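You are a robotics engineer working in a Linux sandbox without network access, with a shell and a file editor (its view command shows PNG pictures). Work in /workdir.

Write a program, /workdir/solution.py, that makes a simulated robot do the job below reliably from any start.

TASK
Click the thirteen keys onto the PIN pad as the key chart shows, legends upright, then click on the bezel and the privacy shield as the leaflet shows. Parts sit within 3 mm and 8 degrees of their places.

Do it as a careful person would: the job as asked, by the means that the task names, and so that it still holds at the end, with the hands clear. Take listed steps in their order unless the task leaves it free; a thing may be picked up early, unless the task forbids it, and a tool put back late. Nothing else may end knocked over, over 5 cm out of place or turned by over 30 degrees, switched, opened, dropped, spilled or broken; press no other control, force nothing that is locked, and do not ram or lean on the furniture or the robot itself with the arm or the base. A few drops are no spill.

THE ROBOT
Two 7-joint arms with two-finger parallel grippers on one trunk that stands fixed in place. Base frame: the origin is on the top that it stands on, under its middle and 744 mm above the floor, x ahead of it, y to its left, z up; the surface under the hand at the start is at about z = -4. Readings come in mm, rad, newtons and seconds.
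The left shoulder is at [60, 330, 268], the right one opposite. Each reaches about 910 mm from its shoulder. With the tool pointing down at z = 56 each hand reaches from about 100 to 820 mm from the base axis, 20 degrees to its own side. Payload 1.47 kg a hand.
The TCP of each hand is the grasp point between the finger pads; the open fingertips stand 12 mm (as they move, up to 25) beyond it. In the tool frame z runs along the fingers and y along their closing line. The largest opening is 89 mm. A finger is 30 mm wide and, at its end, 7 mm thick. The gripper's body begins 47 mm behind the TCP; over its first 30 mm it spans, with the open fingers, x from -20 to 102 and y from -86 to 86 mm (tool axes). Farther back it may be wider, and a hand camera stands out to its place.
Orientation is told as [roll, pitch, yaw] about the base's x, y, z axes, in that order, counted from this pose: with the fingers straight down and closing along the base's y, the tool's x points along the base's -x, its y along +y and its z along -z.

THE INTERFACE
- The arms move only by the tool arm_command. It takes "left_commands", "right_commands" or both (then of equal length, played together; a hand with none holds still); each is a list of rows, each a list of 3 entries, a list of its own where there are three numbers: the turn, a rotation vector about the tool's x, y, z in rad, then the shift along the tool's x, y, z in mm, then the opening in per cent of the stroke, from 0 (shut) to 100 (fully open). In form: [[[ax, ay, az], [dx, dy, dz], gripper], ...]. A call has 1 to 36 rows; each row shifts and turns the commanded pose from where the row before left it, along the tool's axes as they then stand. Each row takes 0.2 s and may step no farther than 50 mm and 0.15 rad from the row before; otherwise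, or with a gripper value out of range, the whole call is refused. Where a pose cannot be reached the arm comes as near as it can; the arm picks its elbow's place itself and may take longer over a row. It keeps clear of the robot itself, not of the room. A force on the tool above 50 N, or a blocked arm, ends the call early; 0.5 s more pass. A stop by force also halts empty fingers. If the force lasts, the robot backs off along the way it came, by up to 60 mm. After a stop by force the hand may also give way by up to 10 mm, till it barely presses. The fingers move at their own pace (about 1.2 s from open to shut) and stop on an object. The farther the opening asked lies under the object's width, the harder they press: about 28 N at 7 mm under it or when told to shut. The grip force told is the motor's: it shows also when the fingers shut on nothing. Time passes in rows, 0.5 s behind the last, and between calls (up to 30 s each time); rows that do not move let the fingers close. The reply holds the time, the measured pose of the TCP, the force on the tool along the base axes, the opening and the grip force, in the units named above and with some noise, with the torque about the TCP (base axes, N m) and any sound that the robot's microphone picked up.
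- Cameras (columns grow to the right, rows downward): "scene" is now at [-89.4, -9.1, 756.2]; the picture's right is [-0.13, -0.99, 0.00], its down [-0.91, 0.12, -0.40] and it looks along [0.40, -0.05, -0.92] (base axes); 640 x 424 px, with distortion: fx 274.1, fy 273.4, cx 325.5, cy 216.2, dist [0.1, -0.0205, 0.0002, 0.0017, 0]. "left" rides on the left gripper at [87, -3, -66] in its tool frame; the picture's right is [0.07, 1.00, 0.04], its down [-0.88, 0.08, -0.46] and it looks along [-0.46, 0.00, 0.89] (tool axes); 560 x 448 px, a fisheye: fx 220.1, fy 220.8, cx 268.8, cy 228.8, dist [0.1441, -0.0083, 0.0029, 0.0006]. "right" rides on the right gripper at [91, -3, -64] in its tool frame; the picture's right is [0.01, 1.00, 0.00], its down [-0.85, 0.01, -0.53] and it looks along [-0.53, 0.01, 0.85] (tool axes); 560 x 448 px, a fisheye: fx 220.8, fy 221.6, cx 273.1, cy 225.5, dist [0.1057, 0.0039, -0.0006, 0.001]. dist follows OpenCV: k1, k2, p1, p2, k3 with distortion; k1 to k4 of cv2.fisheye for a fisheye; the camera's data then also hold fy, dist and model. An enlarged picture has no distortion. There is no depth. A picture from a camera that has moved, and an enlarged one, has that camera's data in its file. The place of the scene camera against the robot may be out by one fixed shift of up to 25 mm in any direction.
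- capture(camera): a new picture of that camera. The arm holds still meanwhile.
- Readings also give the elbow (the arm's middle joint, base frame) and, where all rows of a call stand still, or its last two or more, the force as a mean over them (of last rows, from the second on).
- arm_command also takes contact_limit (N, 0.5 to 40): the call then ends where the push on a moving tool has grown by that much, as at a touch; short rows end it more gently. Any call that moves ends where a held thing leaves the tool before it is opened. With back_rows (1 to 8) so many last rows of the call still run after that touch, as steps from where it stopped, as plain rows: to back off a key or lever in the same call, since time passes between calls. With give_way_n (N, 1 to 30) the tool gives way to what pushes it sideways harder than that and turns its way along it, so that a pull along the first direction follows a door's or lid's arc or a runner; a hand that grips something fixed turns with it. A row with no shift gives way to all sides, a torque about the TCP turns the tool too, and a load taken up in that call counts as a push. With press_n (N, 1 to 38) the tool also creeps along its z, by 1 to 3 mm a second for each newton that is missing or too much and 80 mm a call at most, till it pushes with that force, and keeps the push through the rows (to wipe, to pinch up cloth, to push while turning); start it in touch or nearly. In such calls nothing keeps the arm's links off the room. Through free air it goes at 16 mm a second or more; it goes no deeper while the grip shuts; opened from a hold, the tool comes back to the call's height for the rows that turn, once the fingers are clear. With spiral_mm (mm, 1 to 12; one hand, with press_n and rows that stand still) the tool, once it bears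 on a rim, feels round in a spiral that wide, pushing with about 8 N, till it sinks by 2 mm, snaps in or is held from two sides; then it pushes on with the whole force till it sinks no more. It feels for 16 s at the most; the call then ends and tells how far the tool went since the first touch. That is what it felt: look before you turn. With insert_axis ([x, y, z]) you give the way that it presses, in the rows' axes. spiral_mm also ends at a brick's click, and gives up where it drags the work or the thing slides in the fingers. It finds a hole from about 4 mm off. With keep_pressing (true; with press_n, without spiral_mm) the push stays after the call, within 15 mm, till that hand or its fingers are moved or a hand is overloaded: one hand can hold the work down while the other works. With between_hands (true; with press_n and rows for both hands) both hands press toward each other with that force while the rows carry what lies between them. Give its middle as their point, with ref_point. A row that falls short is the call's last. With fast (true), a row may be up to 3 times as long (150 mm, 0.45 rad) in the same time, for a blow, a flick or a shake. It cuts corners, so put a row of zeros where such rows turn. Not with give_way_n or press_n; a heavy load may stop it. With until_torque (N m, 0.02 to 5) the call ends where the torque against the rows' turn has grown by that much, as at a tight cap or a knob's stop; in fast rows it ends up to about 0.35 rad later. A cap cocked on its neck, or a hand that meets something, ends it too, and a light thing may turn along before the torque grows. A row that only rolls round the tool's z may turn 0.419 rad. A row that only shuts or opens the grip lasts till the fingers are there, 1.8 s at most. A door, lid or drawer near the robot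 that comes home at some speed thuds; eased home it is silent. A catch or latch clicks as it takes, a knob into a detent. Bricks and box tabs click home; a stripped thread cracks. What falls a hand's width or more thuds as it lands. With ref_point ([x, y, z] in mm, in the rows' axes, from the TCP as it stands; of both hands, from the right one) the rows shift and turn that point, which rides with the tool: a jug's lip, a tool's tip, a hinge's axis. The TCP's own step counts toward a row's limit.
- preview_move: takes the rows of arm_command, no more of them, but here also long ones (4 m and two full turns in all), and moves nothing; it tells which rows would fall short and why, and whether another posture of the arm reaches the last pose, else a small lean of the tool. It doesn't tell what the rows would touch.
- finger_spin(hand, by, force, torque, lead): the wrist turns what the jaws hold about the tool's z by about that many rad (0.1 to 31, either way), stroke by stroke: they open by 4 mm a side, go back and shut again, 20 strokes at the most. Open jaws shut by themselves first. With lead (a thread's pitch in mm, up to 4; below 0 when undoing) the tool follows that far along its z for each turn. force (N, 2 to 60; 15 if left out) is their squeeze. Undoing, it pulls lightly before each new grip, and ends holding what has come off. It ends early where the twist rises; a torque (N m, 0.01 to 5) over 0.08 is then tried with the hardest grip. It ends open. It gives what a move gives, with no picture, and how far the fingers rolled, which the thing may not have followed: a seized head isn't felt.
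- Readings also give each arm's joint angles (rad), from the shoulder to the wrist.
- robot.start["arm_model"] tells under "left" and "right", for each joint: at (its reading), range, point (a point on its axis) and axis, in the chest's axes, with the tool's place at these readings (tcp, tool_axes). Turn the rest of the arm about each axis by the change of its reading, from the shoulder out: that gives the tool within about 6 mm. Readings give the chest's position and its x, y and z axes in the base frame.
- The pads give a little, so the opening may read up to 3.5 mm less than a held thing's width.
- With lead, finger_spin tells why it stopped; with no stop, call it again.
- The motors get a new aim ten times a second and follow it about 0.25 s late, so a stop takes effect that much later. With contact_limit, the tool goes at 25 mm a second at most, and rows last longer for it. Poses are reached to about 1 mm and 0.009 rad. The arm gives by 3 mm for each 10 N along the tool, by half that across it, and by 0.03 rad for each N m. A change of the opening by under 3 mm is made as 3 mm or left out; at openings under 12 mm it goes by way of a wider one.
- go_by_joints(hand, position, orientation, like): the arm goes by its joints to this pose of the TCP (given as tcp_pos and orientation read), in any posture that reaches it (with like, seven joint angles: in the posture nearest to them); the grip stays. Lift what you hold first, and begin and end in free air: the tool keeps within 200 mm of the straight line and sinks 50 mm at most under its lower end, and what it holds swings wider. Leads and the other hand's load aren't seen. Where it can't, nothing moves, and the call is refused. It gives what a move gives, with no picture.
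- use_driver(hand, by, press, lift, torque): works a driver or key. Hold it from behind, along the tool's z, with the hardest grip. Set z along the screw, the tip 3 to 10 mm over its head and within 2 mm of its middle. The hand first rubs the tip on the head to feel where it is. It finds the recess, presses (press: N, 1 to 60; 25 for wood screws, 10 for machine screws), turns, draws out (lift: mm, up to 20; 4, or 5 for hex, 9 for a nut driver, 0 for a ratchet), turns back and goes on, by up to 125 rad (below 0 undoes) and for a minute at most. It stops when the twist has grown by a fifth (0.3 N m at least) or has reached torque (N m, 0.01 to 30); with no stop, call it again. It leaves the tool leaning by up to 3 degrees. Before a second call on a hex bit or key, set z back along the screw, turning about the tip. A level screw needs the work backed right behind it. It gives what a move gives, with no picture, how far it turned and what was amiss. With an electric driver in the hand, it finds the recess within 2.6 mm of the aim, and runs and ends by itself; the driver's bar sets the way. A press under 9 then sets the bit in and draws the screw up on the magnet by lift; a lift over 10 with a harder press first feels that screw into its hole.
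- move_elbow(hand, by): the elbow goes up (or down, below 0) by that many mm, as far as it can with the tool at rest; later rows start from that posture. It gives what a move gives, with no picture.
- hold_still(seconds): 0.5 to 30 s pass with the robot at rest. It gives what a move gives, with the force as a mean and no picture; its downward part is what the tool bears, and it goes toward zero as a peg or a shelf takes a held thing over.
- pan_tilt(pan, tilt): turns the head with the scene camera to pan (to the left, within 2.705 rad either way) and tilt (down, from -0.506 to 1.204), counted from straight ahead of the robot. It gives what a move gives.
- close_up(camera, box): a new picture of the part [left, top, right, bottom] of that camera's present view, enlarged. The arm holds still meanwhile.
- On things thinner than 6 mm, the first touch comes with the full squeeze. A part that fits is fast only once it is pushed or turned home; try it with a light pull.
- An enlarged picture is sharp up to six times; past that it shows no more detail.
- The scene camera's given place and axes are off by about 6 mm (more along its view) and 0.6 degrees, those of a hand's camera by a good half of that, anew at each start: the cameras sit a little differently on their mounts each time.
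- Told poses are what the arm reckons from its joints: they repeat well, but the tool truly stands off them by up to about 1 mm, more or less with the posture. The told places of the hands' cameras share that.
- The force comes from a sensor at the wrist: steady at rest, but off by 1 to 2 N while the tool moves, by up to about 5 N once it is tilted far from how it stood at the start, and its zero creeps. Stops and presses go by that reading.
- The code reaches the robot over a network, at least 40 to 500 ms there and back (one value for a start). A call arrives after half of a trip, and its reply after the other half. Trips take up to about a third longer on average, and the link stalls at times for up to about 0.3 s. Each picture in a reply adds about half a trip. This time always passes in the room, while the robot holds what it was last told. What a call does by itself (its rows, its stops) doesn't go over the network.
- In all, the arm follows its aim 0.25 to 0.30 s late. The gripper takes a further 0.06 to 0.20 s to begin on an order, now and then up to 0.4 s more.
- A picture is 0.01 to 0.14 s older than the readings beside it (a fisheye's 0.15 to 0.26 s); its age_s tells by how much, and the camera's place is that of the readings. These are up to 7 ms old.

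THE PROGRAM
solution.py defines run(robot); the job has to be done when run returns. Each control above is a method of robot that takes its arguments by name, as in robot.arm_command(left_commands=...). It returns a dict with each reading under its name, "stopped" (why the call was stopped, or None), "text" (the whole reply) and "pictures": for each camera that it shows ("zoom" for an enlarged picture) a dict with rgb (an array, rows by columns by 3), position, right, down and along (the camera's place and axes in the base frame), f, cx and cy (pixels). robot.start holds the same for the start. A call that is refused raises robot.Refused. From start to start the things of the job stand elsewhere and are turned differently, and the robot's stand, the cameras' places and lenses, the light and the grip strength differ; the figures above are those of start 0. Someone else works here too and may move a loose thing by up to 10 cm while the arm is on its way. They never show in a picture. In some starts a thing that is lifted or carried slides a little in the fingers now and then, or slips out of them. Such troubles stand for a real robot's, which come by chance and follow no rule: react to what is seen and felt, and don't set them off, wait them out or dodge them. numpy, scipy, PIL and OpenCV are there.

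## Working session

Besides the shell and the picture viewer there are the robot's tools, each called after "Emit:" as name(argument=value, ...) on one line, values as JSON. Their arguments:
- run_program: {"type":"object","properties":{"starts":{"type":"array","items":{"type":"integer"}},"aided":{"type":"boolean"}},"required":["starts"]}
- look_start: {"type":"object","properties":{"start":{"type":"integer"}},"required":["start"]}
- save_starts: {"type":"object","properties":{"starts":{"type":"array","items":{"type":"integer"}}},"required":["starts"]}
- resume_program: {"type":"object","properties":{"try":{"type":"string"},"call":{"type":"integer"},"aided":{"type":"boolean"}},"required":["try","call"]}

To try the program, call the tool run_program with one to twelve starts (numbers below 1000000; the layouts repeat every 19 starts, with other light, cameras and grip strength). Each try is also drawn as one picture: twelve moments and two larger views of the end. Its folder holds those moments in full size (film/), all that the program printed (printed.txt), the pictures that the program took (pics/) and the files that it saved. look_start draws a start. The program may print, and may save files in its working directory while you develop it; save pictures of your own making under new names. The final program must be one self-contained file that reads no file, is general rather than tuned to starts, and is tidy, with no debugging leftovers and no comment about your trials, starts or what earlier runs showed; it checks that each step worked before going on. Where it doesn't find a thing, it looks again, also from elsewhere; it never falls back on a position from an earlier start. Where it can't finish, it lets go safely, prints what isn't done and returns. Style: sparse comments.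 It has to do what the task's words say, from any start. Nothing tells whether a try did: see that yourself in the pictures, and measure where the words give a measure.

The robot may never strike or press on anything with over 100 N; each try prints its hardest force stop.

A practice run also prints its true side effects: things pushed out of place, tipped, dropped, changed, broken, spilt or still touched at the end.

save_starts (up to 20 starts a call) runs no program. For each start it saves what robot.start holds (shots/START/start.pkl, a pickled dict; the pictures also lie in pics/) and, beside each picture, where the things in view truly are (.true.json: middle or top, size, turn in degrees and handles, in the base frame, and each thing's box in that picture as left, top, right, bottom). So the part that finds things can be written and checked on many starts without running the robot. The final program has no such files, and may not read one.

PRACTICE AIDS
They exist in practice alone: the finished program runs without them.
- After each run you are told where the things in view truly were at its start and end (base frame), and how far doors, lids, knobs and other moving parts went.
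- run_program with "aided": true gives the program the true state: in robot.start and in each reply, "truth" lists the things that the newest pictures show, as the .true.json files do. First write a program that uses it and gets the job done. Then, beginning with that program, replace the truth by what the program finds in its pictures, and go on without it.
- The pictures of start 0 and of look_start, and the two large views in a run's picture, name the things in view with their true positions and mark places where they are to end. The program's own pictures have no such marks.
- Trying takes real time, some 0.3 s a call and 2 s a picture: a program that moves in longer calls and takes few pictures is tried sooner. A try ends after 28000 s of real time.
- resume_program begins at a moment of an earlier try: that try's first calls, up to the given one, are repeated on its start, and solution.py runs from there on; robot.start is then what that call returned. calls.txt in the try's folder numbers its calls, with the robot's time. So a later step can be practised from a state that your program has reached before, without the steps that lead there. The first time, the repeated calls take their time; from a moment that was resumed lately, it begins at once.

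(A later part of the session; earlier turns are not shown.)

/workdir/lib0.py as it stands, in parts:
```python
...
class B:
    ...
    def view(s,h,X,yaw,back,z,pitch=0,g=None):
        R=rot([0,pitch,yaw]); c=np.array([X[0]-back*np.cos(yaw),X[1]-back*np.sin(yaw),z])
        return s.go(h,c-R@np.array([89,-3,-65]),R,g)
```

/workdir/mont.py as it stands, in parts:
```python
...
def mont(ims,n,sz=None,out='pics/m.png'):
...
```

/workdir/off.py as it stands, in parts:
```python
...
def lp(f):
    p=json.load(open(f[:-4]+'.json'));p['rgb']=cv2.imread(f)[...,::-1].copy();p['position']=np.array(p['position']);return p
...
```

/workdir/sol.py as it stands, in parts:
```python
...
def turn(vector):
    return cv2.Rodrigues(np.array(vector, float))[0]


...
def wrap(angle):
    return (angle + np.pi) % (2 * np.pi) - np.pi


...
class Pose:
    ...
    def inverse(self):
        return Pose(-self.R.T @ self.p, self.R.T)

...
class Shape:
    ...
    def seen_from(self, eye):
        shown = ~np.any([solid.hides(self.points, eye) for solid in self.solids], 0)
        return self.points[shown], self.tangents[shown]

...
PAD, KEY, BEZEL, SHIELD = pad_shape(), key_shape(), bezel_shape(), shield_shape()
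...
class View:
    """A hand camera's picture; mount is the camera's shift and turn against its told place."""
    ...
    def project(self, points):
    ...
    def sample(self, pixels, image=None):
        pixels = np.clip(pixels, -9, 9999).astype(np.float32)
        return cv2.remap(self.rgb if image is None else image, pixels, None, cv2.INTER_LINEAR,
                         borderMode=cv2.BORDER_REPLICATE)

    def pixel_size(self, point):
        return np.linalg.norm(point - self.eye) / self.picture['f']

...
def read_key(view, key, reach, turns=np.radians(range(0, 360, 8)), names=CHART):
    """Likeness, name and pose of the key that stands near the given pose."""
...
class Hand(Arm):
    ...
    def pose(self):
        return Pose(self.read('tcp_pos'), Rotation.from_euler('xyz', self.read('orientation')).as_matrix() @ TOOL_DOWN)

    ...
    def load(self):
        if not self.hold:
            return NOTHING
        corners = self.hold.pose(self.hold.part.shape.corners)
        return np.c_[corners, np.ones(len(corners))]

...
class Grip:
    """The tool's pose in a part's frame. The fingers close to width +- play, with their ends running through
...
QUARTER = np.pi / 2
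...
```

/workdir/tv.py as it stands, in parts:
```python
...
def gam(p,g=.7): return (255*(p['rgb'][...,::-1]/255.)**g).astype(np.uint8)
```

View /workdir/pics/m.png

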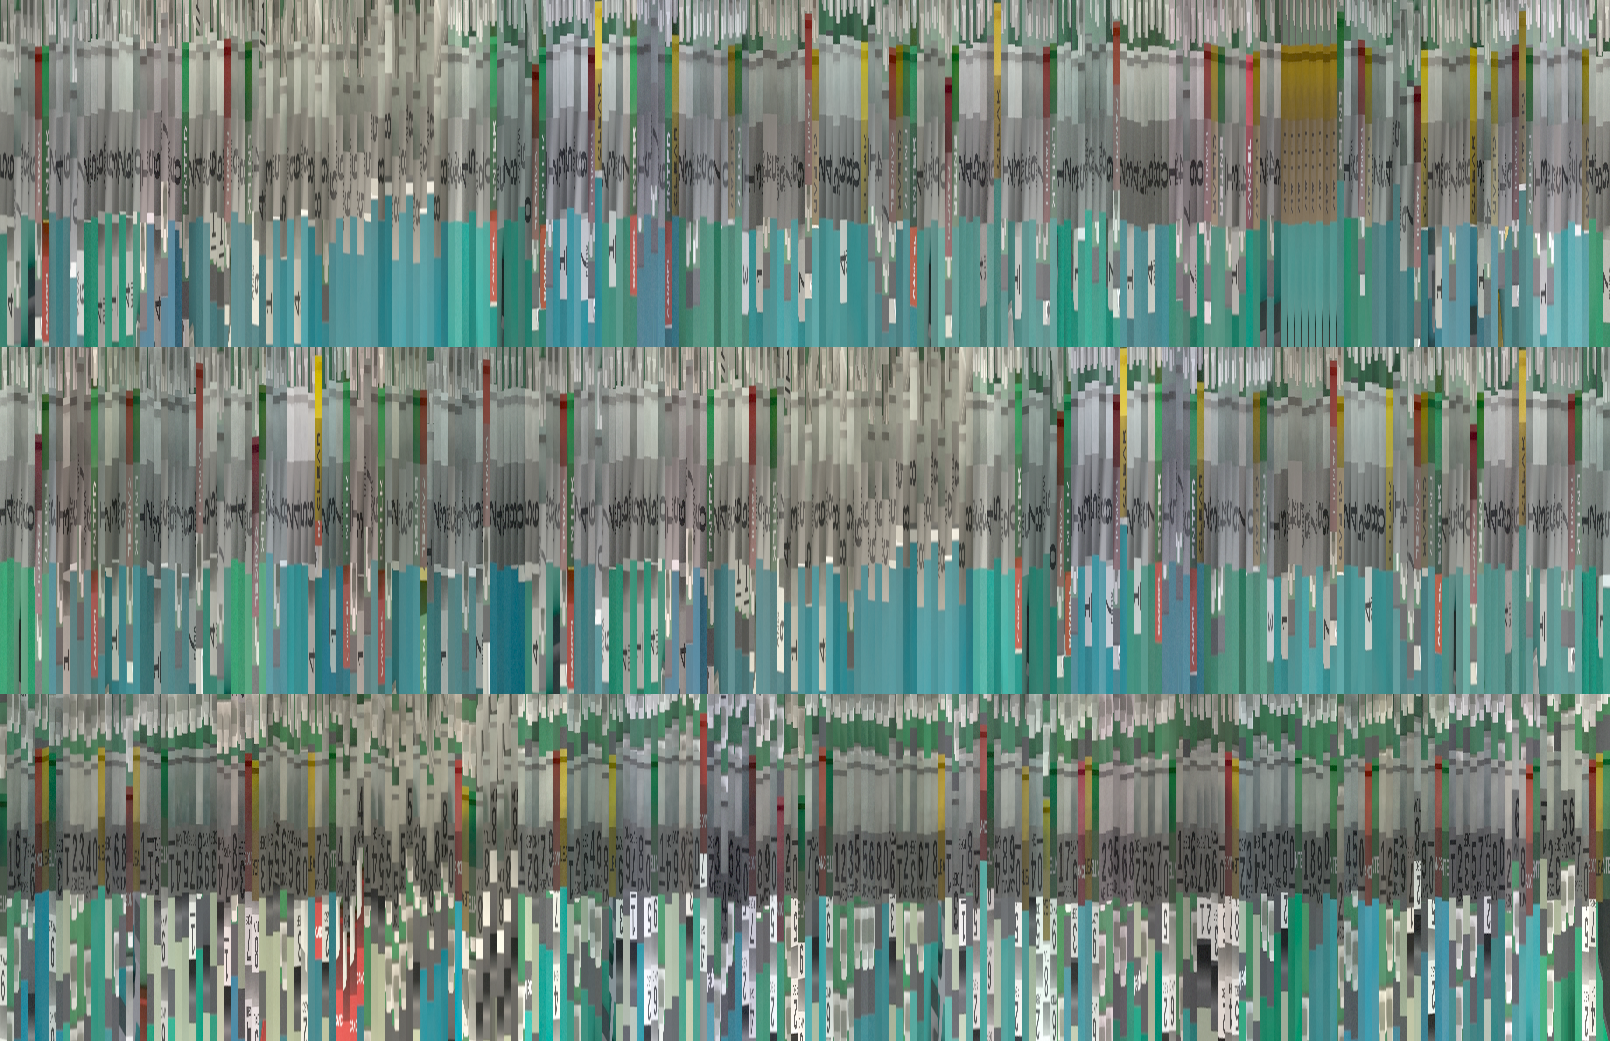

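```bash
cd /workdir && cat > t29.py <<'EOF'
from off import *
def key_in_fingers(view, tool, held, rng=9):
    points, tangents = KEY.seen_from((tool @ held).inverse()(view.eye))
    middle = held(KEY.middle)
    points = held(points[abs(tangents @ held.R[1]) > .9]) - middle
    points = points[abs(points[:, 1]) < 4]
    image = cv2.GaussianBlur(np.log(view.rgb + np.float32(20)), (0, 0), 1 / view.pixel_size(tool(middle)), sigmaY=.15 / view.pixel_size(tool(middle)))
    slope = np.linalg.norm(np.gradient(image, axis=0), axis=-1) / view.pixel_size(tool(middle))
    strength = (slope / (slope + FAINT)).astype(np.float32)
    slides, fits = np.arange(-rng, rng+.01, .1), []
    for pitch in np.arange(-.6, .61, .02):
        moved = Pose(middle, turn((0, pitch, 0)))(points) + slides[:, None, None] * (1, 0, 0)
        scores = view.sample(view.project(tool(moved)), strength).mean(1)
        fits.append((scores.max(), slides[scores.argmax()], pitch))
    return max(fits), max(f for f in fits if abs(f[2])<.09)
FAINT=float(sys.argv[1]) if len(sys.argv)>1 else .3
D=load('/tmp/held.pkl');R=[]
for f,k,m,p,Rm,g in D:
    grip=Grip((0,0,6.2),0 if g<14.5 else QUARTER,12 if g<14.5 else 17)
    a,b=key_in_fingers(View(lp(f),m),Pose(p,Rm),grip.pose.inverse());R.append((*a,*b,g))
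R=np.array(R);bad=collections.Counter(D[i][0].split('/')[1] for i in np.nonzero(abs(R[:,2])>.12)[0]);print(bad)
ok=np.array([bad[x[0].split('/')[1]]<8 for x in D])
for w in(R[:,6]<14.5,R[:,6]>14.5):
    Q=R[ok&w];print(len(Q));s=Q[:,4]-6*np.round(Q[:,4]/6)
    for nm,x in(('score',Q[:,3]),('lead',Q[:,0]-Q[:,3]),('slide',s),('pitch',Q[:,2])): print(nm,np.quantile(x,[0,.01,.05,.25,.5,.75,.95,.99,1]).round(2))
ims=[]
for i in np.nonzero(ok&((abs(R[:,2]-np.median(R[:,2]))>.09)|(abs(R[:,4]-6*np.round(R[:,4]/6))>1.3)))[0]:
    print(D[i][0][5:],D[i][1],R[i].round(2));ims.append(cv2.resize(gam(lp(D[i][0])),(300,300)))
mont(ims[:25],5)
EOF
python3 t29.py
```

```text
Counter({'014_start25': 18, '014_start24': 14, '013_start19': 10, '016_start46': 10, '018_start18': 10, '015_start38': 9, '016_start42': 9, '018_start9': 9, '018_start14': 9, '013_start5': 8, '016_start45': 8, '017_start63': 8, '017_start64': 8, '018_start10': 8, '012_start6': 7, '014_start23': 7, '015_start41': 7, '016_start44': 7, '017_start59': 7, '018_start11': 7, '018_start16': 7, '012_start1': 6, '013_start6': 6, '013_start8': 6, '014_start22': 6, '015_start39': 6, '016_start43': 6, '017_start58': 6, '017_start62': 6, '018_start12': 6, '018_start17': 6, '012_start4': 5, '012_start5': 5, '013_start3': 5, '013_start4': 5, '013_start7': 5, '014_start20': 5, '015_start40': 5, '018_start15': 5, '012_start8': 4, '013_start1': 4, '013_start2': 4, '012_start19': 3, '014_start21': 3, '017_start65': 2, '012_start3': 1})
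189
score [0.55 0.56 0.58 0.67 0.75 0.8  0.85 0.86 0.88]
lead [0.   0.   0.   0.   0.   0.02 0.11 0.16 0.19]
slide [-2.2  -1.72 -1.    0.2   0.9   1.6   2.56  3.    3.  ]
pitch [-0.58 -0.56 -0.25  0.    0.02  0.02  0.6   0.6   0.6 ]
191
score [0.6  0.65 0.69 0.74 0.78 0.82 0.85 0.87 0.89]
lead [0.   0.   0.   0.   0.02 0.08 0.15 0.19 0.21]
slide [-2.5  -2.21 -1.45 -0.35  0.9   1.6   2.35  2.81  3.  ]
pitch [-0.6  -0.58 -0.54  0.02  0.08  0.26  0.36  0.46  0.5 ]
012_start1/pics/167_zoom.png 136 [ 0.71  1.5   0.02  0.71  1.5   0.02 11.9 ]
012_start1/pics/247_zoom.png 208 [ 0.79  1.6   0.28  0.77  2.2   0.04 16.7 ]
012_start1/pics/279_zoom.png 238 [ 0.72  2.2   0.02  0.72  2.2   0.02 11.9 ]
012_start1/pics/311_zoom.png 268 [ 0.77  3.3   0.58  0.61  1.6   0.02 11.9 ]
012_start1/pics/342_zoom.png 297 [ 0.8   1.5   0.08  0.8   1.5   0.08 16.7 ]
012_start1/pics/373_zoom.png 326 [ 0.83  0.2  -0.18  0.83  2.4   0.02 16.7 ]
012_start1/pics/403_zoom.png 355 [ 0.85  1.7   0.02  0.85  1.7   0.02 16.7 ]
012_start1/pics/434_zoom.png 384 [ 0.72  2.7   0.58  0.61  1.    0.   11.9 ]
012_start1/pics/510_zoom.png 457 [ 0.82  7.5   0.38  0.81 -6.2   0.   11.9 ]
012_start1/pics/540_zoom.png 486 [ 0.82  5.6  -0.54  0.75  1.1   0.02 16.7 ]
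012_start19/pics/149_zoom.png 121 [ 0.85 -0.4   0.16  0.72  7.8  -0.08 16.8 ]
012_start19/pics/178_zoom.png 147 [ 0.78  0.9   0.32  0.74  1.2   0.08 16.8 ]
012_start19/pics/211_zoom.png 176 [ 0.71  6.2  -0.58  0.69  1.5   0.02 12.  ]
012_start3/pics/156_zoom.png 129 [ 0.86  6.5  -0.56  0.65  0.4   0.02 17.2 ]
012_start4/pics/181_zoom.png 149 [ 0.68  1.4   0.02  0.68  1.4   0.02 12.  ]
012_start4/pics/212_zoom.png 177 [ 0.82 -0.7   0.3   0.76 -0.4   0.08 16.8 ]
012_start4/pics/245_zoom.png 207 [ 0.8  -0.9  -0.1   0.78 -0.9  -0.08 12.  ]
012_start4/pics/274_zoom.png 234 [ 0.8  -4.3   0.06  0.8  -4.3   0.06 16.8 ]
012_start4/pics/301_zoom.png 260 [ 0.7   3.3   0.6   0.7   0.4  -0.06 12.  ]
012_start4/pics/356_zoom.png 312 [ 0.69 -4.2  -0.26  0.66  7.2   0.02 12.  ]
012_start4/pics/419_zoom.png 371 [ 0.7   8.9   0.02  0.7   8.9   0.02 12.  ]
012_start4/pics/449_zoom.png 400 [ 0.88 -4.8   0.2   0.73 -5.5   0.06 16.8 ]
012_start4/pics/479_zoom.png 429 [ 0.84 -0.8   0.34  0.7  -0.8  -0.08 16.8 ]
012_start4/pics/510_zoom.png 458 [ 0.85  1.9   0.02  0.85  1.9   0.02 16.8 ]
012_start5/pics/139_zoom.png 113 [ 0.62 -0.3  -0.12  0.57 -6.9   0.04 11.8 ]
012_start5/pics/174_zoom.png 144 [ 0.85 -0.5  -0.08  0.85 -0.5  -0.08 11.8 ]
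012_start5/pics/207_zoom.png 173 [ 0.84  1.9   0.02  0.84  1.9   0.02 11.8 ]
012_start5/pics/235_zoom.png 199 [ 0.77  2.1   0.26  0.76  2.7   0.02 16.6 ]
012_start5/pics/266_zoom.png 227 [ 0.79  2.1   0.18  0.77  0.6   0.04 16.6 ]
012_start5/pics/297_zoom.png 256 [ 0.73  3.    0.6   0.61  1.2   0.02 11.8 ]
012_start5/pics/344_zoom.png 300 [ 0.78  1.5   0.26  0.73  2.2   0.04 16.6 ]
012_start5/pics/374_zoom.png 328 [ 0.83 -1.1  -0.1   0.82 -1.   -0.08 16.6 ]
012_start5/pics/401_zoom.png 354 [ 0.85  1.6   0.06  0.85  1.6   0.06 16.6 ]
012_start5/pics/431_zoom.png 383 [ 0.81  1.5   0.22  0.77 -0.3  -0.02 16.6 ]
012_start5/pics/488_zoom.png 437 [ 0.87  2.3   0.02  0.87  2.3   0.02 16.3 ]
012_start6/pics/206_zoom.png 172 [ 0.75 -0.1  -0.1   0.73 -0.   -0.08 11.2 ]
012_start6/pics/234_zoom.png 198 [ 0.85 -2.   -0.1   0.83 -1.9  -0.08 12.  ]
012_start6/pics/266_zoom.png 227 [ 0.8   3.6  -0.48  0.79 -0.9   0.08 16.8 ]
012_start6/pics/297_zoom.png 256 [ 0.73  1.5   0.02  0.73  1.5   0.02 12.  ]
012_start6/pics/328_zoom.png 285 [ 0.72  2.3   0.6   0.58 -0.1   0.08 12.  ]
012_start6/pics/357_zoom.png 312 [ 0.59  8.5  -0.08  0.59  8.5  -0.08 12.  ]
012_start6/pics/384_zoom.png 338 [ 0.74  1.9   0.6   0.69 -0.8  -0.04 12.  ]
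012_start6/pics/411_zoom.png 364 [ 0.74  2.4   0.6   0.74  0.6   0.02 12.  ]
012_start6/pics/443_zoom.png 394 [ 0.82  6.6  -0.38  0.75 -2.2   0.02 17.2 ]
012_start6/pics/498_zoom.png 447 [ 0.83 -4.5   0.34  0.71 -3.5   0.02 16.8 ]
012_start6/pics/525_zoom.png 473 [ 0.82 -0.1   0.34  0.76  0.9   0.02 16.8 ]
012_start8/pics/160_zoom.png 131 [ 0.84 -0.2   0.22  0.74  0.5   0.04 16.9 ]
012_start8/pics/193_zoom.png 160 [ 0.86 -8.5   0.5   0.83  1.1   0.04 16.9 ]
012_start8/pics/222_zoom.png 187 [ 0.84  1.6   0.04  0.84  1.6   0.04 16.9 ]
012_start8/pics/254_zoom.png 216 [ 0.85  7.5   0.02  0.85  7.5   0.02 16.9 ]
012_start8/pics/285_zoom.png 245 [ 0.81  1.8   0.02  0.81  1.8   0.02 11.7 ]
012_start8/pics/313_zoom.png 271 [ 0.83  2.8   0.02  0.83  2.8   0.02 12.  ]
012_start8/pics/344_zoom.png 300 [ 0.78  8.9   0.36  0.67 -4.7   0.02 12.  ]
012_start8/pics/374_zoom.png 329 [ 0.74  2.8   0.6   0.65  0.9   0.   12.  ]
013_start1/pics/175_zoom.png 143 [ 0.71  2.1   0.02  0.71  2.1   0.02 11.9 ]
013_start1/pics/240_zoom.png 202 [ 0.83  7.3  -0.58  0.81  1.9   0.02 16.7 ]
013_start1/pics/273_zoom.png 233 [ 0.79  0.9   0.28  0.75  1.5   0.04 16.7 ]
013_start1/pics/309_zoom.png 266 [ 0.71  1.6   0.02  0.71  1.6   0.02 11.9 ]
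013_start1/pics/401_zoom.png 354 [ 0.82  2.    0.08  0.82  2.    0.08 16.7 ]
013_start1/pics/437_zoom.png 388 [ 0.8  -1.5  -0.18  0.77 -1.5  -0.08 16.7 ]
013_start1/pics/472_zoom.png 422 [ 0.84  1.6   0.04  0.84  1.6   0.04 16.7 ]
013_start1/pics/638_zoom.png 581 [ 0.8   0.9   0.32  0.79  2.    0.04 16.7 ]
013_start1/pics/669_zoom.png 612 [ 0.82  1.5   0.    0.82  1.5   0.   11.9 ]
013_start2/pics/177_zoom.png 147 [ 0.8  -4.7   0.28  0.66  4.1  -0.08 16.8 ]
013_start2/pics/212_zoom.png 179 [ 0.75  1.5   0.02  0.75  1.5   0.02 11.9 ]
013_start2/pics/246_zoom.png 210 [ 0.78  1.5   0.02  0.78  1.5   0.02 11.9 ]
013_start2/pics/282_zoom.png 244 [ 0.79  1.4   0.02  0.79  1.4   0.02 11.9 ]
013_start2/pics/320_zoom.png 279 [ 0.8  -0.2   0.26  0.75 -1.6   0.   16.8 ]
013_start2/pics/389_zoom.png 345 [ 0.77  2.5   0.    0.77  2.5   0.   16.5 ]
013_start2/pics/423_zoom.png 377 [ 0.84  0.6   0.24  0.76  1.1   0.04 16.8 ]
013_start2/pics/496_zoom.png 447 [ 0.85  7.8   0.02  0.85  7.8   0.02 11.6 ]
013_start2/pics/530_zoom.png 479 [ 0.85 -0.5   0.36  0.78  0.5   0.02 16.8 ]
013_start3/pics/150_zoom.png 125 [ 0.86  1.2   0.2   0.74  1.8   0.02 17.2 ]
013_start3/pics/226_zoom.png 193 [ 0.7   2.1   0.02  0.7   2.1   0.02 12.  ]
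013_start3/pics/274_zoom.png 238 [ 0.76 -2.1   0.46  0.74 -6.6   0.04 16.8 ]
013_start3/pics/307_zoom.png 269 [ 0.84  1.7   0.04  0.84  1.7   0.04 16.8 ]
013_start3/pics/651_zoom.png 598 [ 0.81  1.6   0.12  0.78  0.9   0.04 16.8 ]
013_start3/pics/684_zoom.png 630 [ 0.83  5.7   0.36  0.73  6.7   0.02 17.2 ]
013_start3/pics/715_zoom.png 661 [ 0.84  6.5   0.34  0.82  7.6   0.04 16.8 ]
013_start4/pics/157_zoom.png 129 [ 0.63  1.6   0.02  0.63  1.6   0.02 12.  ]
013_start4/pics/194_zoom.png 162 [ 0.82 -1.    0.3   0.81 -0.6   0.08 16.8 ]
013_start4/pics/267_zoom.png 229 [ 0.79 -4.2   0.06  0.79 -4.2   0.06 17.2 ]
013_start4/pics/315_zoom.png 274 [ 0.86  2.2   0.04  0.86  2.2   0.04 16.8 ]
013_start4/pics/445_zoom.png 398 [ 0.7   6.6  -0.58  0.6   2.    0.   12.  ]
013_start4/pics/480_zoom.png 431 [ 0.86 -4.4   0.2   0.8  -4.9   0.08 16.8 ]
013_start4/pics/515_zoom.png 465 [ 0.84  5.4  -0.44  0.7   0.7   0.02 16.8 ]
013_start4/pics/587_zoom.png 534 [ 0.77 -7.9   0.5   0.76  0.6   0.02 12.  ]
013_start6/pics/206_zoom.png 174 [ 0.65 -4.5   0.    0.65 -4.5   0.   12.  ]
013_start6/pics/240_zoom.png 205 [ 0.85  0.2  -0.08  0.85  0.2  -0.08 12.  ]
013_start6/pics/330_zoom.png 289 [ 0.8   0.8   0.28  0.76  1.3   0.02 16.8 ]
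013_start6/pics/366_zoom.png 323 [ 0.82 -0.7  -0.08  0.82 -0.7  -0.08 12.  ]
013_start6/pics/405_zoom.png 360 [ 0.79  9.   -0.02  0.79  9.   -0.02 12.  ]
013_start6/pics/440_zoom.png 393 [ 0.59  8.9  -0.18  0.58  8.8  -0.08 12.  ]
013_start6/pics/472_zoom.png 424 [ 0.73  2.6   0.6   0.73 -0.5  -0.08 12.  ]
013_start6/pics/541_zoom.png 490 [ 0.82  6.6  -0.4   0.74 -2.1   0.   16.8 ]
013_start6/pics/606_zoom.png 553 [ 0.83 -6.1   0.34  0.68 -6.   -0.06 16.8 ]
013_start6/pics/638_zoom.png 584 [ 0.84 -5.8   0.34  0.82 -4.8   0.02 16.8 ]
013_start7/pics/203_zoom.png 170 [ 0.75  1.7   0.02  0.75  1.7   0.02 11.9 ]
013_start7/pics/343_zoom.png 300 [ 0.82  1.9   0.04  0.82  1.9   0.04 15.8 ]
013_start7/pics/506_zoom.png 455 [ 0.79 -1.7   0.2   0.78 -1.3   0.04 16.8 ]
013_start7/pics/541_zoom.png 489 [ 0.85 -6.1   0.6   0.82  1.1   0.02 11.6 ]
013_start7/pics/576_zoom.png 522 [ 0.85  0.6   0.34  0.81  1.7   0.04 17.2 ]
013_start7/pics/608_zoom.png 553 [ 0.83  1.9   0.02  0.83  1.9   0.02 15.8 ]
013_start7/pics/643_zoom.png 587 [ 0.82  1.1   0.36  0.78  2.    0.02 16.8 ]
013_start7/pics/713_zoom.png 655 [ 0.82 -0.    0.3   0.78  0.6   0.04 16.8 ]
013_start8/pics/186_zoom.png 156 [ 0.84  1.5   0.22  0.76  2.2   0.04 16.9 ]
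013_start8/pics/224_zoom.png 190 [ 0.86 -7.8   0.5   0.84  1.6   0.04 16.9 ]
013_start8/pics/257_zoom.png 221 [ 0.84  1.6   0.04  0.84  1.6   0.04 16.9 ]
013_start8/pics/321_zoom.png 281 [ 0.79  4.    0.38  0.79  0.7   0.06 16.9 ]
013_start8/pics/355_zoom.png 313 [ 0.8   1.7   0.02  0.8   1.7   0.02 12.  ]
013_start8/pics/387_zoom.png 344 [ 0.83 -0.   -0.08  0.83 -0.   -0.08 11.7 ]
013_start8/pics/423_zoom.png 378 [ 0.79  8.4   0.36  0.71 -6.4  -0.08 12.  ]
013_start8/pics/460_zoom.png 413 [ 0.74  3.6   0.6   0.65  1.6   0.   12.  ]
013_start8/pics/553_zoom.png 503 [ 0.79  1.7   0.12  0.76  0.9   0.02 17.2 ]
013_start8/pics/620_zoom.png 567 [ 0.86  2.7   0.04  0.86  2.7   0.04 16.9 ]
014_start20/pics/454_zoom.png 406 [ 0.77  2.1   0.02  0.77  2.1   0.02 12.  ]
014_start20/pics/488_zoom.png 439 [ 0.77 -0.2   0.32  0.74  0.2   0.08 16.8 ]
014_start20/pics/603_zoom.png 550 [ 0.82  2.    0.08  0.82  2.    0.08 17.3 ]
014_start20/pics/728_zoom.png 672 [ 0.85  1.5   0.04  0.85  1.5   0.04 17.3 ]
014_start20/pics/765_zoom.png 708 [ 0.7  1.5  0.   0.7  1.5  0.  12. ]
014_start20/pics/886_zoom.png 826 [ 0.83 -5.1   0.36  0.8  -4.1   0.04 16.8 ]
014_start20/pics/923_zoom.png 862 [ 0.82  6.1  -0.58  0.8   1.9   0.02 16.8 ]
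014_start20/pics/1028_zoom.png 965 [ 0.82  3.2   0.18  0.81  1.8   0.04 16.8 ]
014_start20/pics/1181_zoom.png 1116 [ 0.81 -7.5   0.5   0.7   1.    0.02 12.  ]
014_start21/pics/168_zoom.png 141 [ 0.88  0.8   0.22  0.7   1.4   0.02 16.8 ]
014_start21/pics/445_zoom.png 399 [ 0.75  1.5   0.02  0.75  1.5   0.02 12.  ]
014_start21/pics/513_zoom.png 464 [ 0.78 -0.3   0.32  0.76 -1.4  -0.06 16.8 ]
014_start21/pics/554_zoom.png 504 [ 0.81  0.7  -0.1   0.78  2.2   0.02 12.  ]
014_start21/pics/667_zoom.png 614 [ 0.68  3.5   0.6   0.66  1.8   0.02 12.  ]
014_start21/pics/921_zoom.png 861 [ 0.8   2.4   0.02  0.8   2.4   0.02 16.8 ]
014_start21/pics/955_zoom.png 894 [ 0.82  1.7   0.02  0.82  1.7   0.02 12.  ]
014_start22/pics/162_zoom.png 133 [ 0.88  0.5   0.22  0.69  1.1  -0.06 17.2 ]
014_start22/pics/210_zoom.png 176 [ 0.8   2.2   0.02  0.8   2.2   0.02 12.  ]
014_start22/pics/277_zoom.png 238 [ 0.81  5.   -0.54  0.74 -0.9  -0.06 16.8 ]
014_start22/pics/467_zoom.png 418 [ 0.78  2.1   0.16  0.78 -0.6  -0.08 16.8 ]
014_start22/pics/644_zoom.png 588 [ 0.8   1.7   0.02  0.8   1.7   0.02 12.  ]
014_start22/pics/741_zoom.png 682 [ 0.81  0.9   0.26  0.76  0.2   0.06 16.8 ]
014_start22/pics/780_zoom.png 720 [ 0.89  1.5   0.02  0.89  1.5   0.02 16.8 ]
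014_start22/pics/897_zoom.png 834 [ 0.77  6.9  -0.58  0.6   5.6   0.06 16.8 ]
014_start22/pics/1073_zoom.png 1007 [ 0.74  2.1   0.02  0.74  2.1   0.02 12.  ]
014_start22/pics/1236_zoom.png 1167 [ 0.83  1.1   0.26  0.73  1.8  -0.02 17.2 ]
014_start23/pics/367_zoom.png 324 [ 0.78  0.1   0.26  0.77 -0.1   0.06 16.8 ]
014_start23/pics/401_zoom.png 357 [ 0.79  0.5  -0.1   0.78  0.6  -0.08 12.  ]
014_start23/pics/586_zoom.png 534 [ 0.76  1.5   0.    0.76  1.5   0.   12.  ]
014_start23/pics/623_zoom.png 570 [ 0.67 -4.6  -0.24  0.66  6.7   0.02 12.  ]
014_start23/pics/735_zoom.png 678 [ 0.78 -0.5   0.32  0.74 -0.    0.06 16.8 ]
014_start23/pics/772_zoom.png 714 [ 0.85  1.4   0.02  0.85  1.4   0.02 17.2 ]
014_start23/pics/806_zoom.png 747 [ 0.71  5.7  -0.56  0.67  1.    0.02 12.  ]
014_start23/pics/931_zoom.png 869 [ 0.75 -0.6  -0.08  0.75 -0.6  -0.08 12.  ]
014_start23/pics/1007_zoom.png 944 [ 0.82  1.7   0.02  0.82  1.7   0.02 12.  ]
014_start23/pics/1124_zoom.png 1059 [ 0.82 -0.4   0.28  0.73 -0.5   0.08 16.8 ]
014_start23/pics/1188_zoom.png 1121 [ 0.85  5.9  -0.54  0.75  1.9   0.02 16.8 ]
014_start23/pics/1307_zoom.png 1239 [ 0.87  4.8  -0.54  0.73  0.5   0.02 16.8 ]
015_start39/pics/298_zoom.png 259 [ 0.87 -0.5   0.22  0.73  0.1   0.02 16.7 ]
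015_start39/pics/481_zoom.png 432 [ 0.82  0.6   0.26  0.78  1.2   0.02 16.7 ]
015_start39/pics/626_zoom.png 572 [ 0.87  0.7  -0.08  0.87  0.7  -0.08 17.2 ]
015_start39/pics/659_zoom.png 605 [ 0.72  1.3   0.58  0.69  8.7   0.04 12.1 ]
015_start39/pics/695_zoom.png 640 [ 0.84 -0.4  -0.18  0.77 -0.4  -0.04 16.7 ]
015_start39/pics/994_zoom.png 932 [ 0.74  4.7   0.6   0.58  2.9   0.   12.1 ]
015_start39/pics/1836_zoom.png 1760 [ 0.86 -2.2   0.02  0.86 -2.2   0.02 11.7 ]
015_start39/pics/2782_zoom.png 2697 [ 0.84  8.2  -0.58  0.75 -0.3   0.02 16.7 ]
015_start40/pics/181_zoom.png 150 [ 0.75 -0.7  -0.1   0.73 -0.6  -0.08 12.  ]
015_start40/pics/468_zoom.png 418 [ 0.86  2.3   0.02  0.86  2.3   0.02 11.6 ]
015_start40/pics/544_zoom.png 491 [ 0.85  2.6   0.02  0.85  2.6   0.02 12.  ]
015_start40/pics/729_zoom.png 670 [ 0.72  1.6   0.24  0.71  1.    0.02 16.8 ]
015_start40/pics/766_zoom.png 706 [ 0.85  1.3   0.28  0.79  0.7   0.08 16.8 ]
015_start40/pics/804_zoom.png 744 [ 0.76  1.9   0.1   0.75  1.8   0.08 16.8 ]
015_start40/pics/845_zoom.png 784 [ 0.74  3.5   0.6   0.68  1.8   0.02 11.6 ]
015_start40/pics/983_zoom.png 919 [ 0.85  1.8   0.02  0.85  1.8   0.02 12.  ]
015_start40/pics/1021_zoom.png 956 [ 0.87  0.4   0.22  0.76 -0.2   0.08 17.2 ]
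015_start40/pics/1246_zoom.png 1177 [ 0.87  8.2   0.02  0.87  8.2   0.02 11.6 ]
015_start40/pics/1279_zoom.png 1210 [ 0.86  0.4   0.36  0.75  1.3   0.02 16.8 ]
015_start41/pics/259_zoom.png 223 [ 0.81  3.2   0.18  0.69  2.2   0.08 17.2 ]
015_start41/pics/487_zoom.png 440 [ 0.88  2.2   0.04  0.88  2.2   0.04 12.1 ]
015_start41/pics/661_zoom.png 608 [ 0.73  2.7   0.56  0.57  0.5   0.08 12.1 ]
015_start41/pics/776_zoom.png 719 [ 0.84  1.1   0.24  0.68  1.    0.08 17.2 ]
015_start41/pics/812_zoom.png 755 [ 0.78  1.4   0.02  0.78  1.4   0.02 12.1 ]
015_start41/pics/852_zoom.png 794 [ 0.73  5.1  -0.6   0.71  1.3   0.06 16.8 ]
015_start41/pics/887_zoom.png 828 [ 0.82  1.    0.26  0.68 -0.8  -0.08 17.2 ]
015_start41/pics/928_zoom.png 869 [ 0.77  1.9   0.12  0.68  2.9  -0.08 16.8 ]
015_start41/pics/966_zoom.png 906 [ 0.85  6.5   0.36  0.82  7.6   0.04 16.8 ]
015_start41/pics/1079_zoom.png 1017 [ 0.79  1.5   0.02  0.79  1.5   0.02 11.6 ]
016_start43/pics/513_zoom.png 464 [ 0.64  3.1   0.6   0.59 -0.   -0.06 12.2 ]
016_start43/pics/704_zoom.png 647 [ 0.67  3.1   0.6   0.55  8.4  -0.08 12.2 ]
016_start43/pics/737_zoom.png 679 [ 0.66  6.3  -0.34  0.59 -0.1   0.08 12.2 ]
016_start43/pics/912_zoom.png 849 [ 0.82 -1.6  -0.04  0.82 -1.6  -0.04 16.6 ]
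016_start43/pics/986_zoom.png 922 [ 0.85  0.8   0.22  0.73 -0.7   0.   16.6 ]
016_start43/pics/1091_zoom.png 1024 [ 0.64  5.9  -0.34  0.57  0.2   0.02 12.2 ]
016_start43/pics/1204_zoom.png 1135 [ 0.84 -6.6   0.36  0.68  4.7   0.06 16.6 ]
016_start44/pics/306_zoom.png 266 [ 0.83  1.8   0.06  0.83  1.8   0.06 16.7 ]
016_start44/pics/451_zoom.png 403 [ 0.7   3.4   0.6   0.68  0.2  -0.08 12.1 ]
016_start44/pics/488_zoom.png 438 [ 0.73  3.    0.6   0.57  0.7   0.08 12.1 ]
016_start44/pics/534_zoom.png 483 [ 0.7   1.4   0.6   0.68  7.8   0.   12.1 ]
016_start44/pics/570_zoom.png 517 [ 0.65 -0.8  -0.5   0.61  7.9  -0.02 12.1 ]
016_start44/pics/609_zoom.png 555 [ 0.72  2.9   0.6   0.65  9.   -0.02 12.1 ]
016_start44/pics/692_zoom.png 636 [ 0.86  7.6  -0.56  0.71 -1.2   0.   16.7 ]
016_start44/pics/1035_zoom.png 970 [ 0.83 -6.7   0.32  0.76  4.8  -0.08 16.7 ]
017_start58/pics/171_zoom.png 143 [ 0.86 -0.2   0.16  0.73 -0.3  -0.04 17.2 ]
017_start58/pics/237_zoom.png 203 [ 0.85 -0.9  -0.1   0.84 -0.8  -0.08 17.2 ]
017_start58/pics/271_zoom.png 235 [ 0.8   7.2  -0.2   0.74 -0.4   0.08 16.8 ]
017_start58/pics/346_zoom.png 305 [ 0.71  5.8  -0.38  0.66  8.1  -0.06 12.1 ]
017_start58/pics/384_zoom.png 341 [ 0.86 -1.   -0.08  0.86 -1.   -0.08 16.8 ]
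017_start58/pics/460_zoom.png 414 [ 0.79  2.5   0.24  0.69  9.   -0.08 16.8 ]
017_start58/pics/496_zoom.png 449 [ 0.69  6.7  -0.38  0.62  1.    0.02 12.1 ]
017_start58/pics/579_zoom.png 529 [ 0.65  1.8   0.6   0.59  8.1  -0.02 12.1 ]
017_start58/pics/613_zoom.png 562 [ 0.85 -4.6   0.    0.85 -4.6   0.   12.1 ]
017_start59/pics/195_zoom.png 163 [ 0.87  0.6   0.24  0.76  1.1   0.04 16.7 ]
017_start59/pics/230_zoom.png 195 [ 0.81  1.4   0.02  0.81  1.4   0.02 11.9 ]
017_start59/pics/264_zoom.png 227 [ 0.79 -5.1   0.28  0.72  4.6  -0.04 16.7 ]
017_start59/pics/334_zoom.png 292 [ 0.77  1.6   0.02  0.77  1.6   0.02 11.9 ]
017_start59/pics/407_zoom.png 362 [ 0.83  0.4   0.28  0.77 -0.3  -0.08 16.7 ]
017_start59/pics/442_zoom.png 395 [ 0.79  1.9   0.04  0.79  1.9   0.04 16.7 ]
017_start59/pics/479_zoom.png 431 [ 0.7   2.1   0.56  0.57  0.4  -0.06 11.9 ]
017_start59/pics/513_zoom.png 463 [ 0.87 -1.1   0.14  0.73 -2.5   0.02 17.3 ]
017_start59/pics/549_zoom.png 498 [ 0.87  5.7   0.38  0.8   6.7   0.04 17.3 ]
017_start59/pics/622_zoom.png 568 [ 0.85  1.3   0.32  0.74  2.4   0.02 16.7 ]
017_start62/pics/167_zoom.png 140 [ 0.65  9.   -0.12  0.65  9.    0.   12.  ]
017_start62/pics/286_zoom.png 249 [ 0.82  5.   -0.44  0.73  0.1   0.06 16.8 ]
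017_start62/pics/323_zoom.png 283 [ 0.74  2.5   0.6   0.55  0.8   0.02 12.  ]
017_start62/pics/360_zoom.png 318 [ 0.71  2.8   0.6   0.6   8.2  -0.08 12.  ]
017_start62/pics/420_zoom.png 375 [ 0.64 -2.4  -0.22  0.62  8.1  -0.04 12.  ]
017_start62/pics/456_zoom.png 409 [ 0.78  1.5   0.08  0.78  1.5   0.08 16.8 ]
017_start62/pics/489_zoom.png 441 [ 0.83  1.6   0.06  0.83  1.6   0.06 16.8 ]
017_start62/pics/526_zoom.png 477 [ 0.88 -0.2   0.22  0.74 -1.6   0.02 17.2 ]
017_start62/pics/597_zoom.png 545 [ 0.84 -2.    0.32  0.79 -0.9   0.02 16.8 ]
017_start65/pics/357_zoom.png 315 [ 0.66  8.1  -0.16  0.65  8.2  -0.04 12.2 ]
017_start65/pics/394_zoom.png 351 [ 0.85 -1.   -0.16  0.8  -1.   -0.04 16.7 ]
017_start65/pics/469_zoom.png 422 [ 0.77 -7.   -0.08  0.77 -7.   -0.08 12.2 ]
018_start11/pics/197_zoom.png 164 [ 0.81  7.3  -0.24  0.76  0.6   0.02 17.  ]
018_start11/pics/271_zoom.png 233 [ 0.79  7.7  -0.3   0.74 -1.4  -0.08 17.  ]
018_start11/pics/307_zoom.png 266 [ 0.82  1.8   0.04  0.82  1.8   0.04 17.  ]
018_start11/pics/342_zoom.png 299 [ 0.79 -0.9  -0.1   0.79 -0.8  -0.08 17.  ]
018_start11/pics/377_zoom.png 332 [ 0.75  2.    0.2   0.72  1.9   0.08 17.  ]
018_start11/pics/412_zoom.png 366 [ 0.81  1.2   0.28  0.7   0.5   0.02 17.  ]
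018_start11/pics/446_zoom.png 398 [ 0.71  3.    0.58  0.61  1.3   0.02 12.  ]
018_start11/pics/479_zoom.png 430 [ 0.83  2.8   0.18  0.7   2.8   0.08 17.  ]
018_start11/pics/602_zoom.png 548 [ 0.86  0.6   0.32  0.81  1.6   0.02 17.  ]
018_start12/pics/164_zoom.png 136 [ 0.87  1.3   0.12  0.8   1.2   0.08 17.  ]
018_start12/pics/199_zoom.png 168 [ 0.69  2.4   0.6   0.63  7.7  -0.08 12.  ]
018_start12/pics/235_zoom.png 201 [ 0.71  6.1  -0.22  0.61  8.3  -0.02 12.  ]
018_start12/pics/361_zoom.png 319 [ 0.76  8.1   0.24  0.72 -7.1  -0.02 12.  ]
018_start12/pics/568_zoom.png 517 [ 0.8   1.7   0.02  0.8   1.7   0.02 17.  ]
018_start12/pics/603_zoom.png 550 [ 0.84  8.1   0.32  0.74 -7.3  -0.08 12.  ]
018_start12/pics/693_zoom.png 638 [ 0.89 -0.1   0.34  0.77  0.8   0.02 17.  ]
018_start15/pics/187_zoom.png 157 [ 0.81 -2.5  -0.16  0.79 -1.2  -0.04 17.  ]
018_start15/pics/262_zoom.png 226 [ 0.75 -7.3  -0.12  0.7  -7.   -0.08 12.  ]
018_start15/pics/367_zoom.png 325 [ 0.8  -1.    0.12  0.74 -1.1   0.08 17.  ]
018_start15/pics/523_zoom.png 474 [ 0.89  0.2   0.22  0.75 -1.1   0.02 17.  ]
018_start15/pics/557_zoom.png 507 [ 0.88  0.1   0.36  0.78  1.2   0.04 17.  ]
018_start15/pics/623_zoom.png 571 [ 0.89 -0.4   0.34  0.77  0.6   0.04 17.  ]
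018_start16/pics/148_zoom.png 120 [ 0.87  0.6   0.16  0.7   1.3   0.04 17.  ]
018_start16/pics/224_zoom.png 189 [ 0.82  8.1  -0.26  0.74  0.8   0.08 17.  ]
018_start16/pics/261_zoom.png 223 [ 0.73 -3.5  -0.22  0.65 -1.3  -0.04 12.  ]
018_start16/pics/297_zoom.png 256 [ 0.85 -1.8  -0.16  0.8  -1.7  -0.02 17.  ]
018_start16/pics/332_zoom.png 289 [ 0.69  1.8   0.58  0.63 -1.2  -0.08 12.  ]
018_start16/pics/369_zoom.png 324 [ 0.79  1.6   0.1   0.79  1.5   0.08 17.  ]
018_start16/pics/403_zoom.png 357 [ 0.82  8.   -0.22  0.75  0.6   0.08 17.  ]
018_start16/pics/506_zoom.png 455 [ 0.76  3.7   0.3   0.72  1.6   0.08 17.  ]
018_start17/pics/231_zoom.png 197 [ 0.66 -1.4  -0.56  0.62 -1.7  -0.08 12.  ]
018_start17/pics/303_zoom.png 264 [ 0.68 -0.3  -0.08  0.68 -0.3  -0.08 12.  ]
018_start17/pics/1363_zoom.png 1291 [ 0.7   1.5   0.58  0.6  -1.1  -0.02 12.  ]
018_start17/pics/1419_zoom.png 1347 [ 0.72  9.   -0.08  0.72  9.   -0.08 12.  ]
018_start17/pics/1573_zoom.png 1499 [ 0.74  8.3  -0.48  0.65 -1.4  -0.04 17.  ]
018_start17/pics/1611_zoom.png 1537 [ 0.65 -0.4   0.2   0.58  0.3   0.06 12.  ]
018_start17/pics/1681_zoom.png 1607 [ 0.81 -2.6   0.32  0.79 -2.3  -0.06 17.  ]
018_start17/pics/1751_zoom.png 1676 [ 0.88 -0.7   0.32  0.81 -0.4  -0.04 17.  ]
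```

View /workdir/pics/m.png

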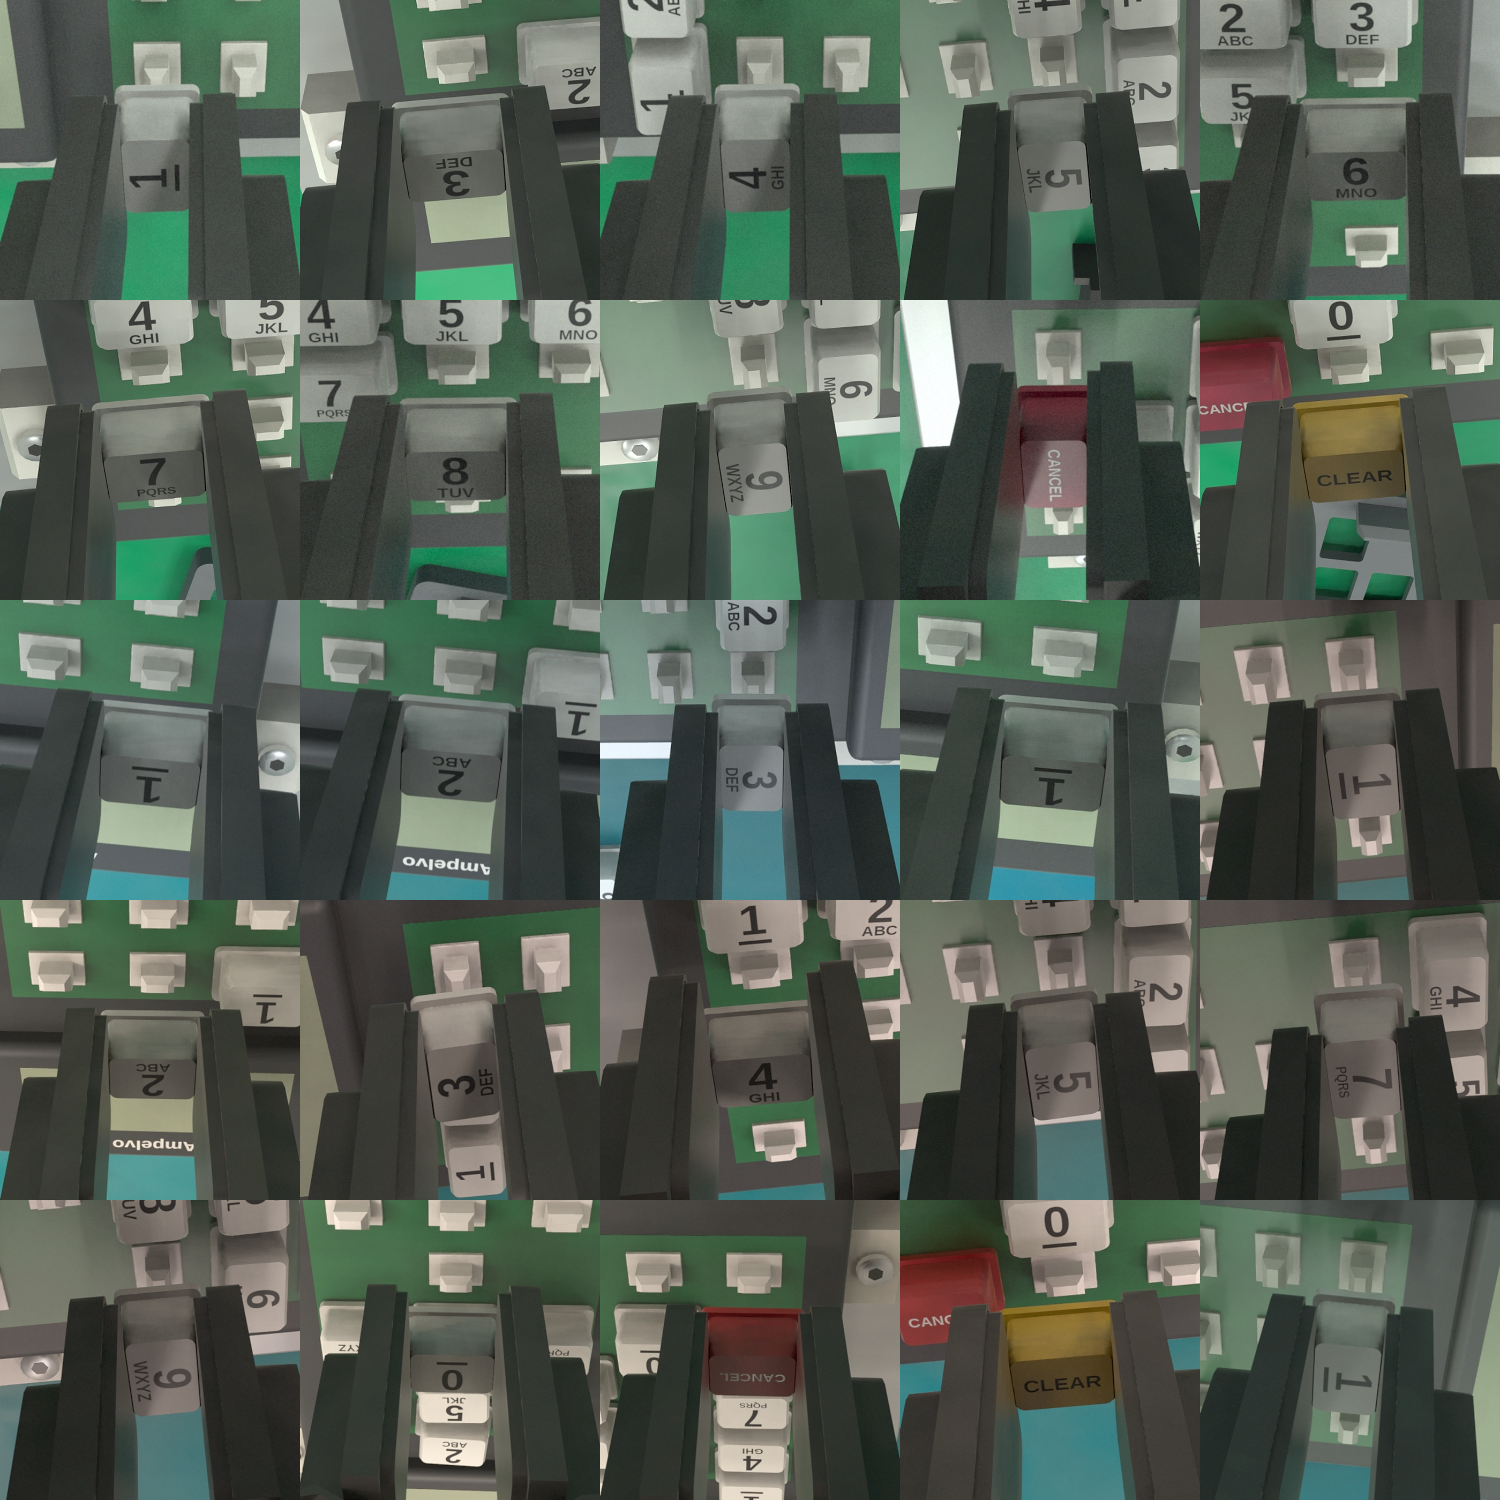

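```bash
cd /workdir && cat > t29.py <<'EOF'
from off import *
D=[x for x in load('/tmp/held.pkl') if '014_start25' not in x[0]];R=[]
for f,k,m,p,Rm,g in D:
    grip=Grip((0,0,6.2),0 if g<14.5 else QUARTER,12 if g<14.5 else 17);key=Pose(p,Rm)@grip.pose.inverse()
    s,n,q=read_key(View(lp(f),m),key,8,np.radians([-8,0,8,172,180,188]))
    R.append((s,n,f[5:],k,(Pose(p,Rm).inverse()(q.p))[:2].round(1),round(g),round(np.degrees(wrap(2*(q.yaw-key.yaw))/2))))
print(np.quantile([r[0] for r in R],[0,.01,.05,.25,.5,.75]).round(2))
for r in sorted(R,key=lambda r:r[0])[:20]: print(round(r[0],2),*r[1:])
x=np.array([r[4][0] for r in R if r[0]>.68]);print(np.quantile(x-6*np.round(x/6),[0,.01,.05,.25,.5,.75,.95,.99,1]).round(1))
EOF
python3 t29.py
```

```text
[0.56 0.57 0.84 0.91 0.93 0.95]
0.56 ENTER 018_start10/pics/791_zoom.png 734 [1.7 3. ] 12 -5
0.57 ENTER 018_start10/pics/634_zoom.png 582 [2. 3.] 12 -5
0.57 ENTER 018_start10/pics/687_zoom.png 633 [1.7 3. ] 12 -5
0.57 ENTER 018_start10/pics/713_zoom.png 658 [2. 3.] 12 -5
0.57 ENTER 018_start10/pics/817_zoom.png 759 [2. 3.] 12 -5
0.57 ENTER 018_start10/pics/661_zoom.png 608 [1.7 3. ] 12 -5
0.57 ENTER 018_start10/pics/739_zoom.png 683 [2. 3.] 12 -5
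0.57 ENTER 018_start10/pics/766_zoom.png 709 [2.3 3. ] 12 -5
0.65 CANCEL 012_start1/pics/510_zoom.png 457 [-6.6  0. ] 12 0
0.7 CLEAR 018_start11/pics/546_zoom.png 494 [-0.6  0.3] 12 1
0.73 CANCEL 017_start58/pics/613_zoom.png 562 [-5.1 -0. ] 12 0
0.77 CANCEL 018_start11/pics/512_zoom.png 462 [0.9 0.3] 12 -1
0.77 CLEAR 017_start59/pics/587_zoom.png 535 [6.6 0.3] 12 0
0.79 CANCEL 013_start1/pics/602_zoom.png 547 [-6.9  0.6] 12 0
0.8 ENTER 012_start1/pics/568_zoom.png 513 [-0.6  0.3] 12 -1
0.8 CLEAR 018_start15/pics/590_zoom.png 539 [-0.3 -0.6] 12 0
0.8 CANCEL 018_start12/pics/603_zoom.png 550 [-6.6  0. ] 12 0
0.81 CANCEL 015_start39/pics/1836_zoom.png 1760 [-2.7  0.3] 12 -1
0.81 CLEAR 015_start40/pics/1246_zoom.png 1177 [7.8 0.6] 12 0
0.81 9 015_start40/pics/845_zoom.png 784 [1.5 0. ] 12 -1
[-2.7 -1.2 -0.9  0.   0.6  0.9  1.8  2.4  2.7]
```

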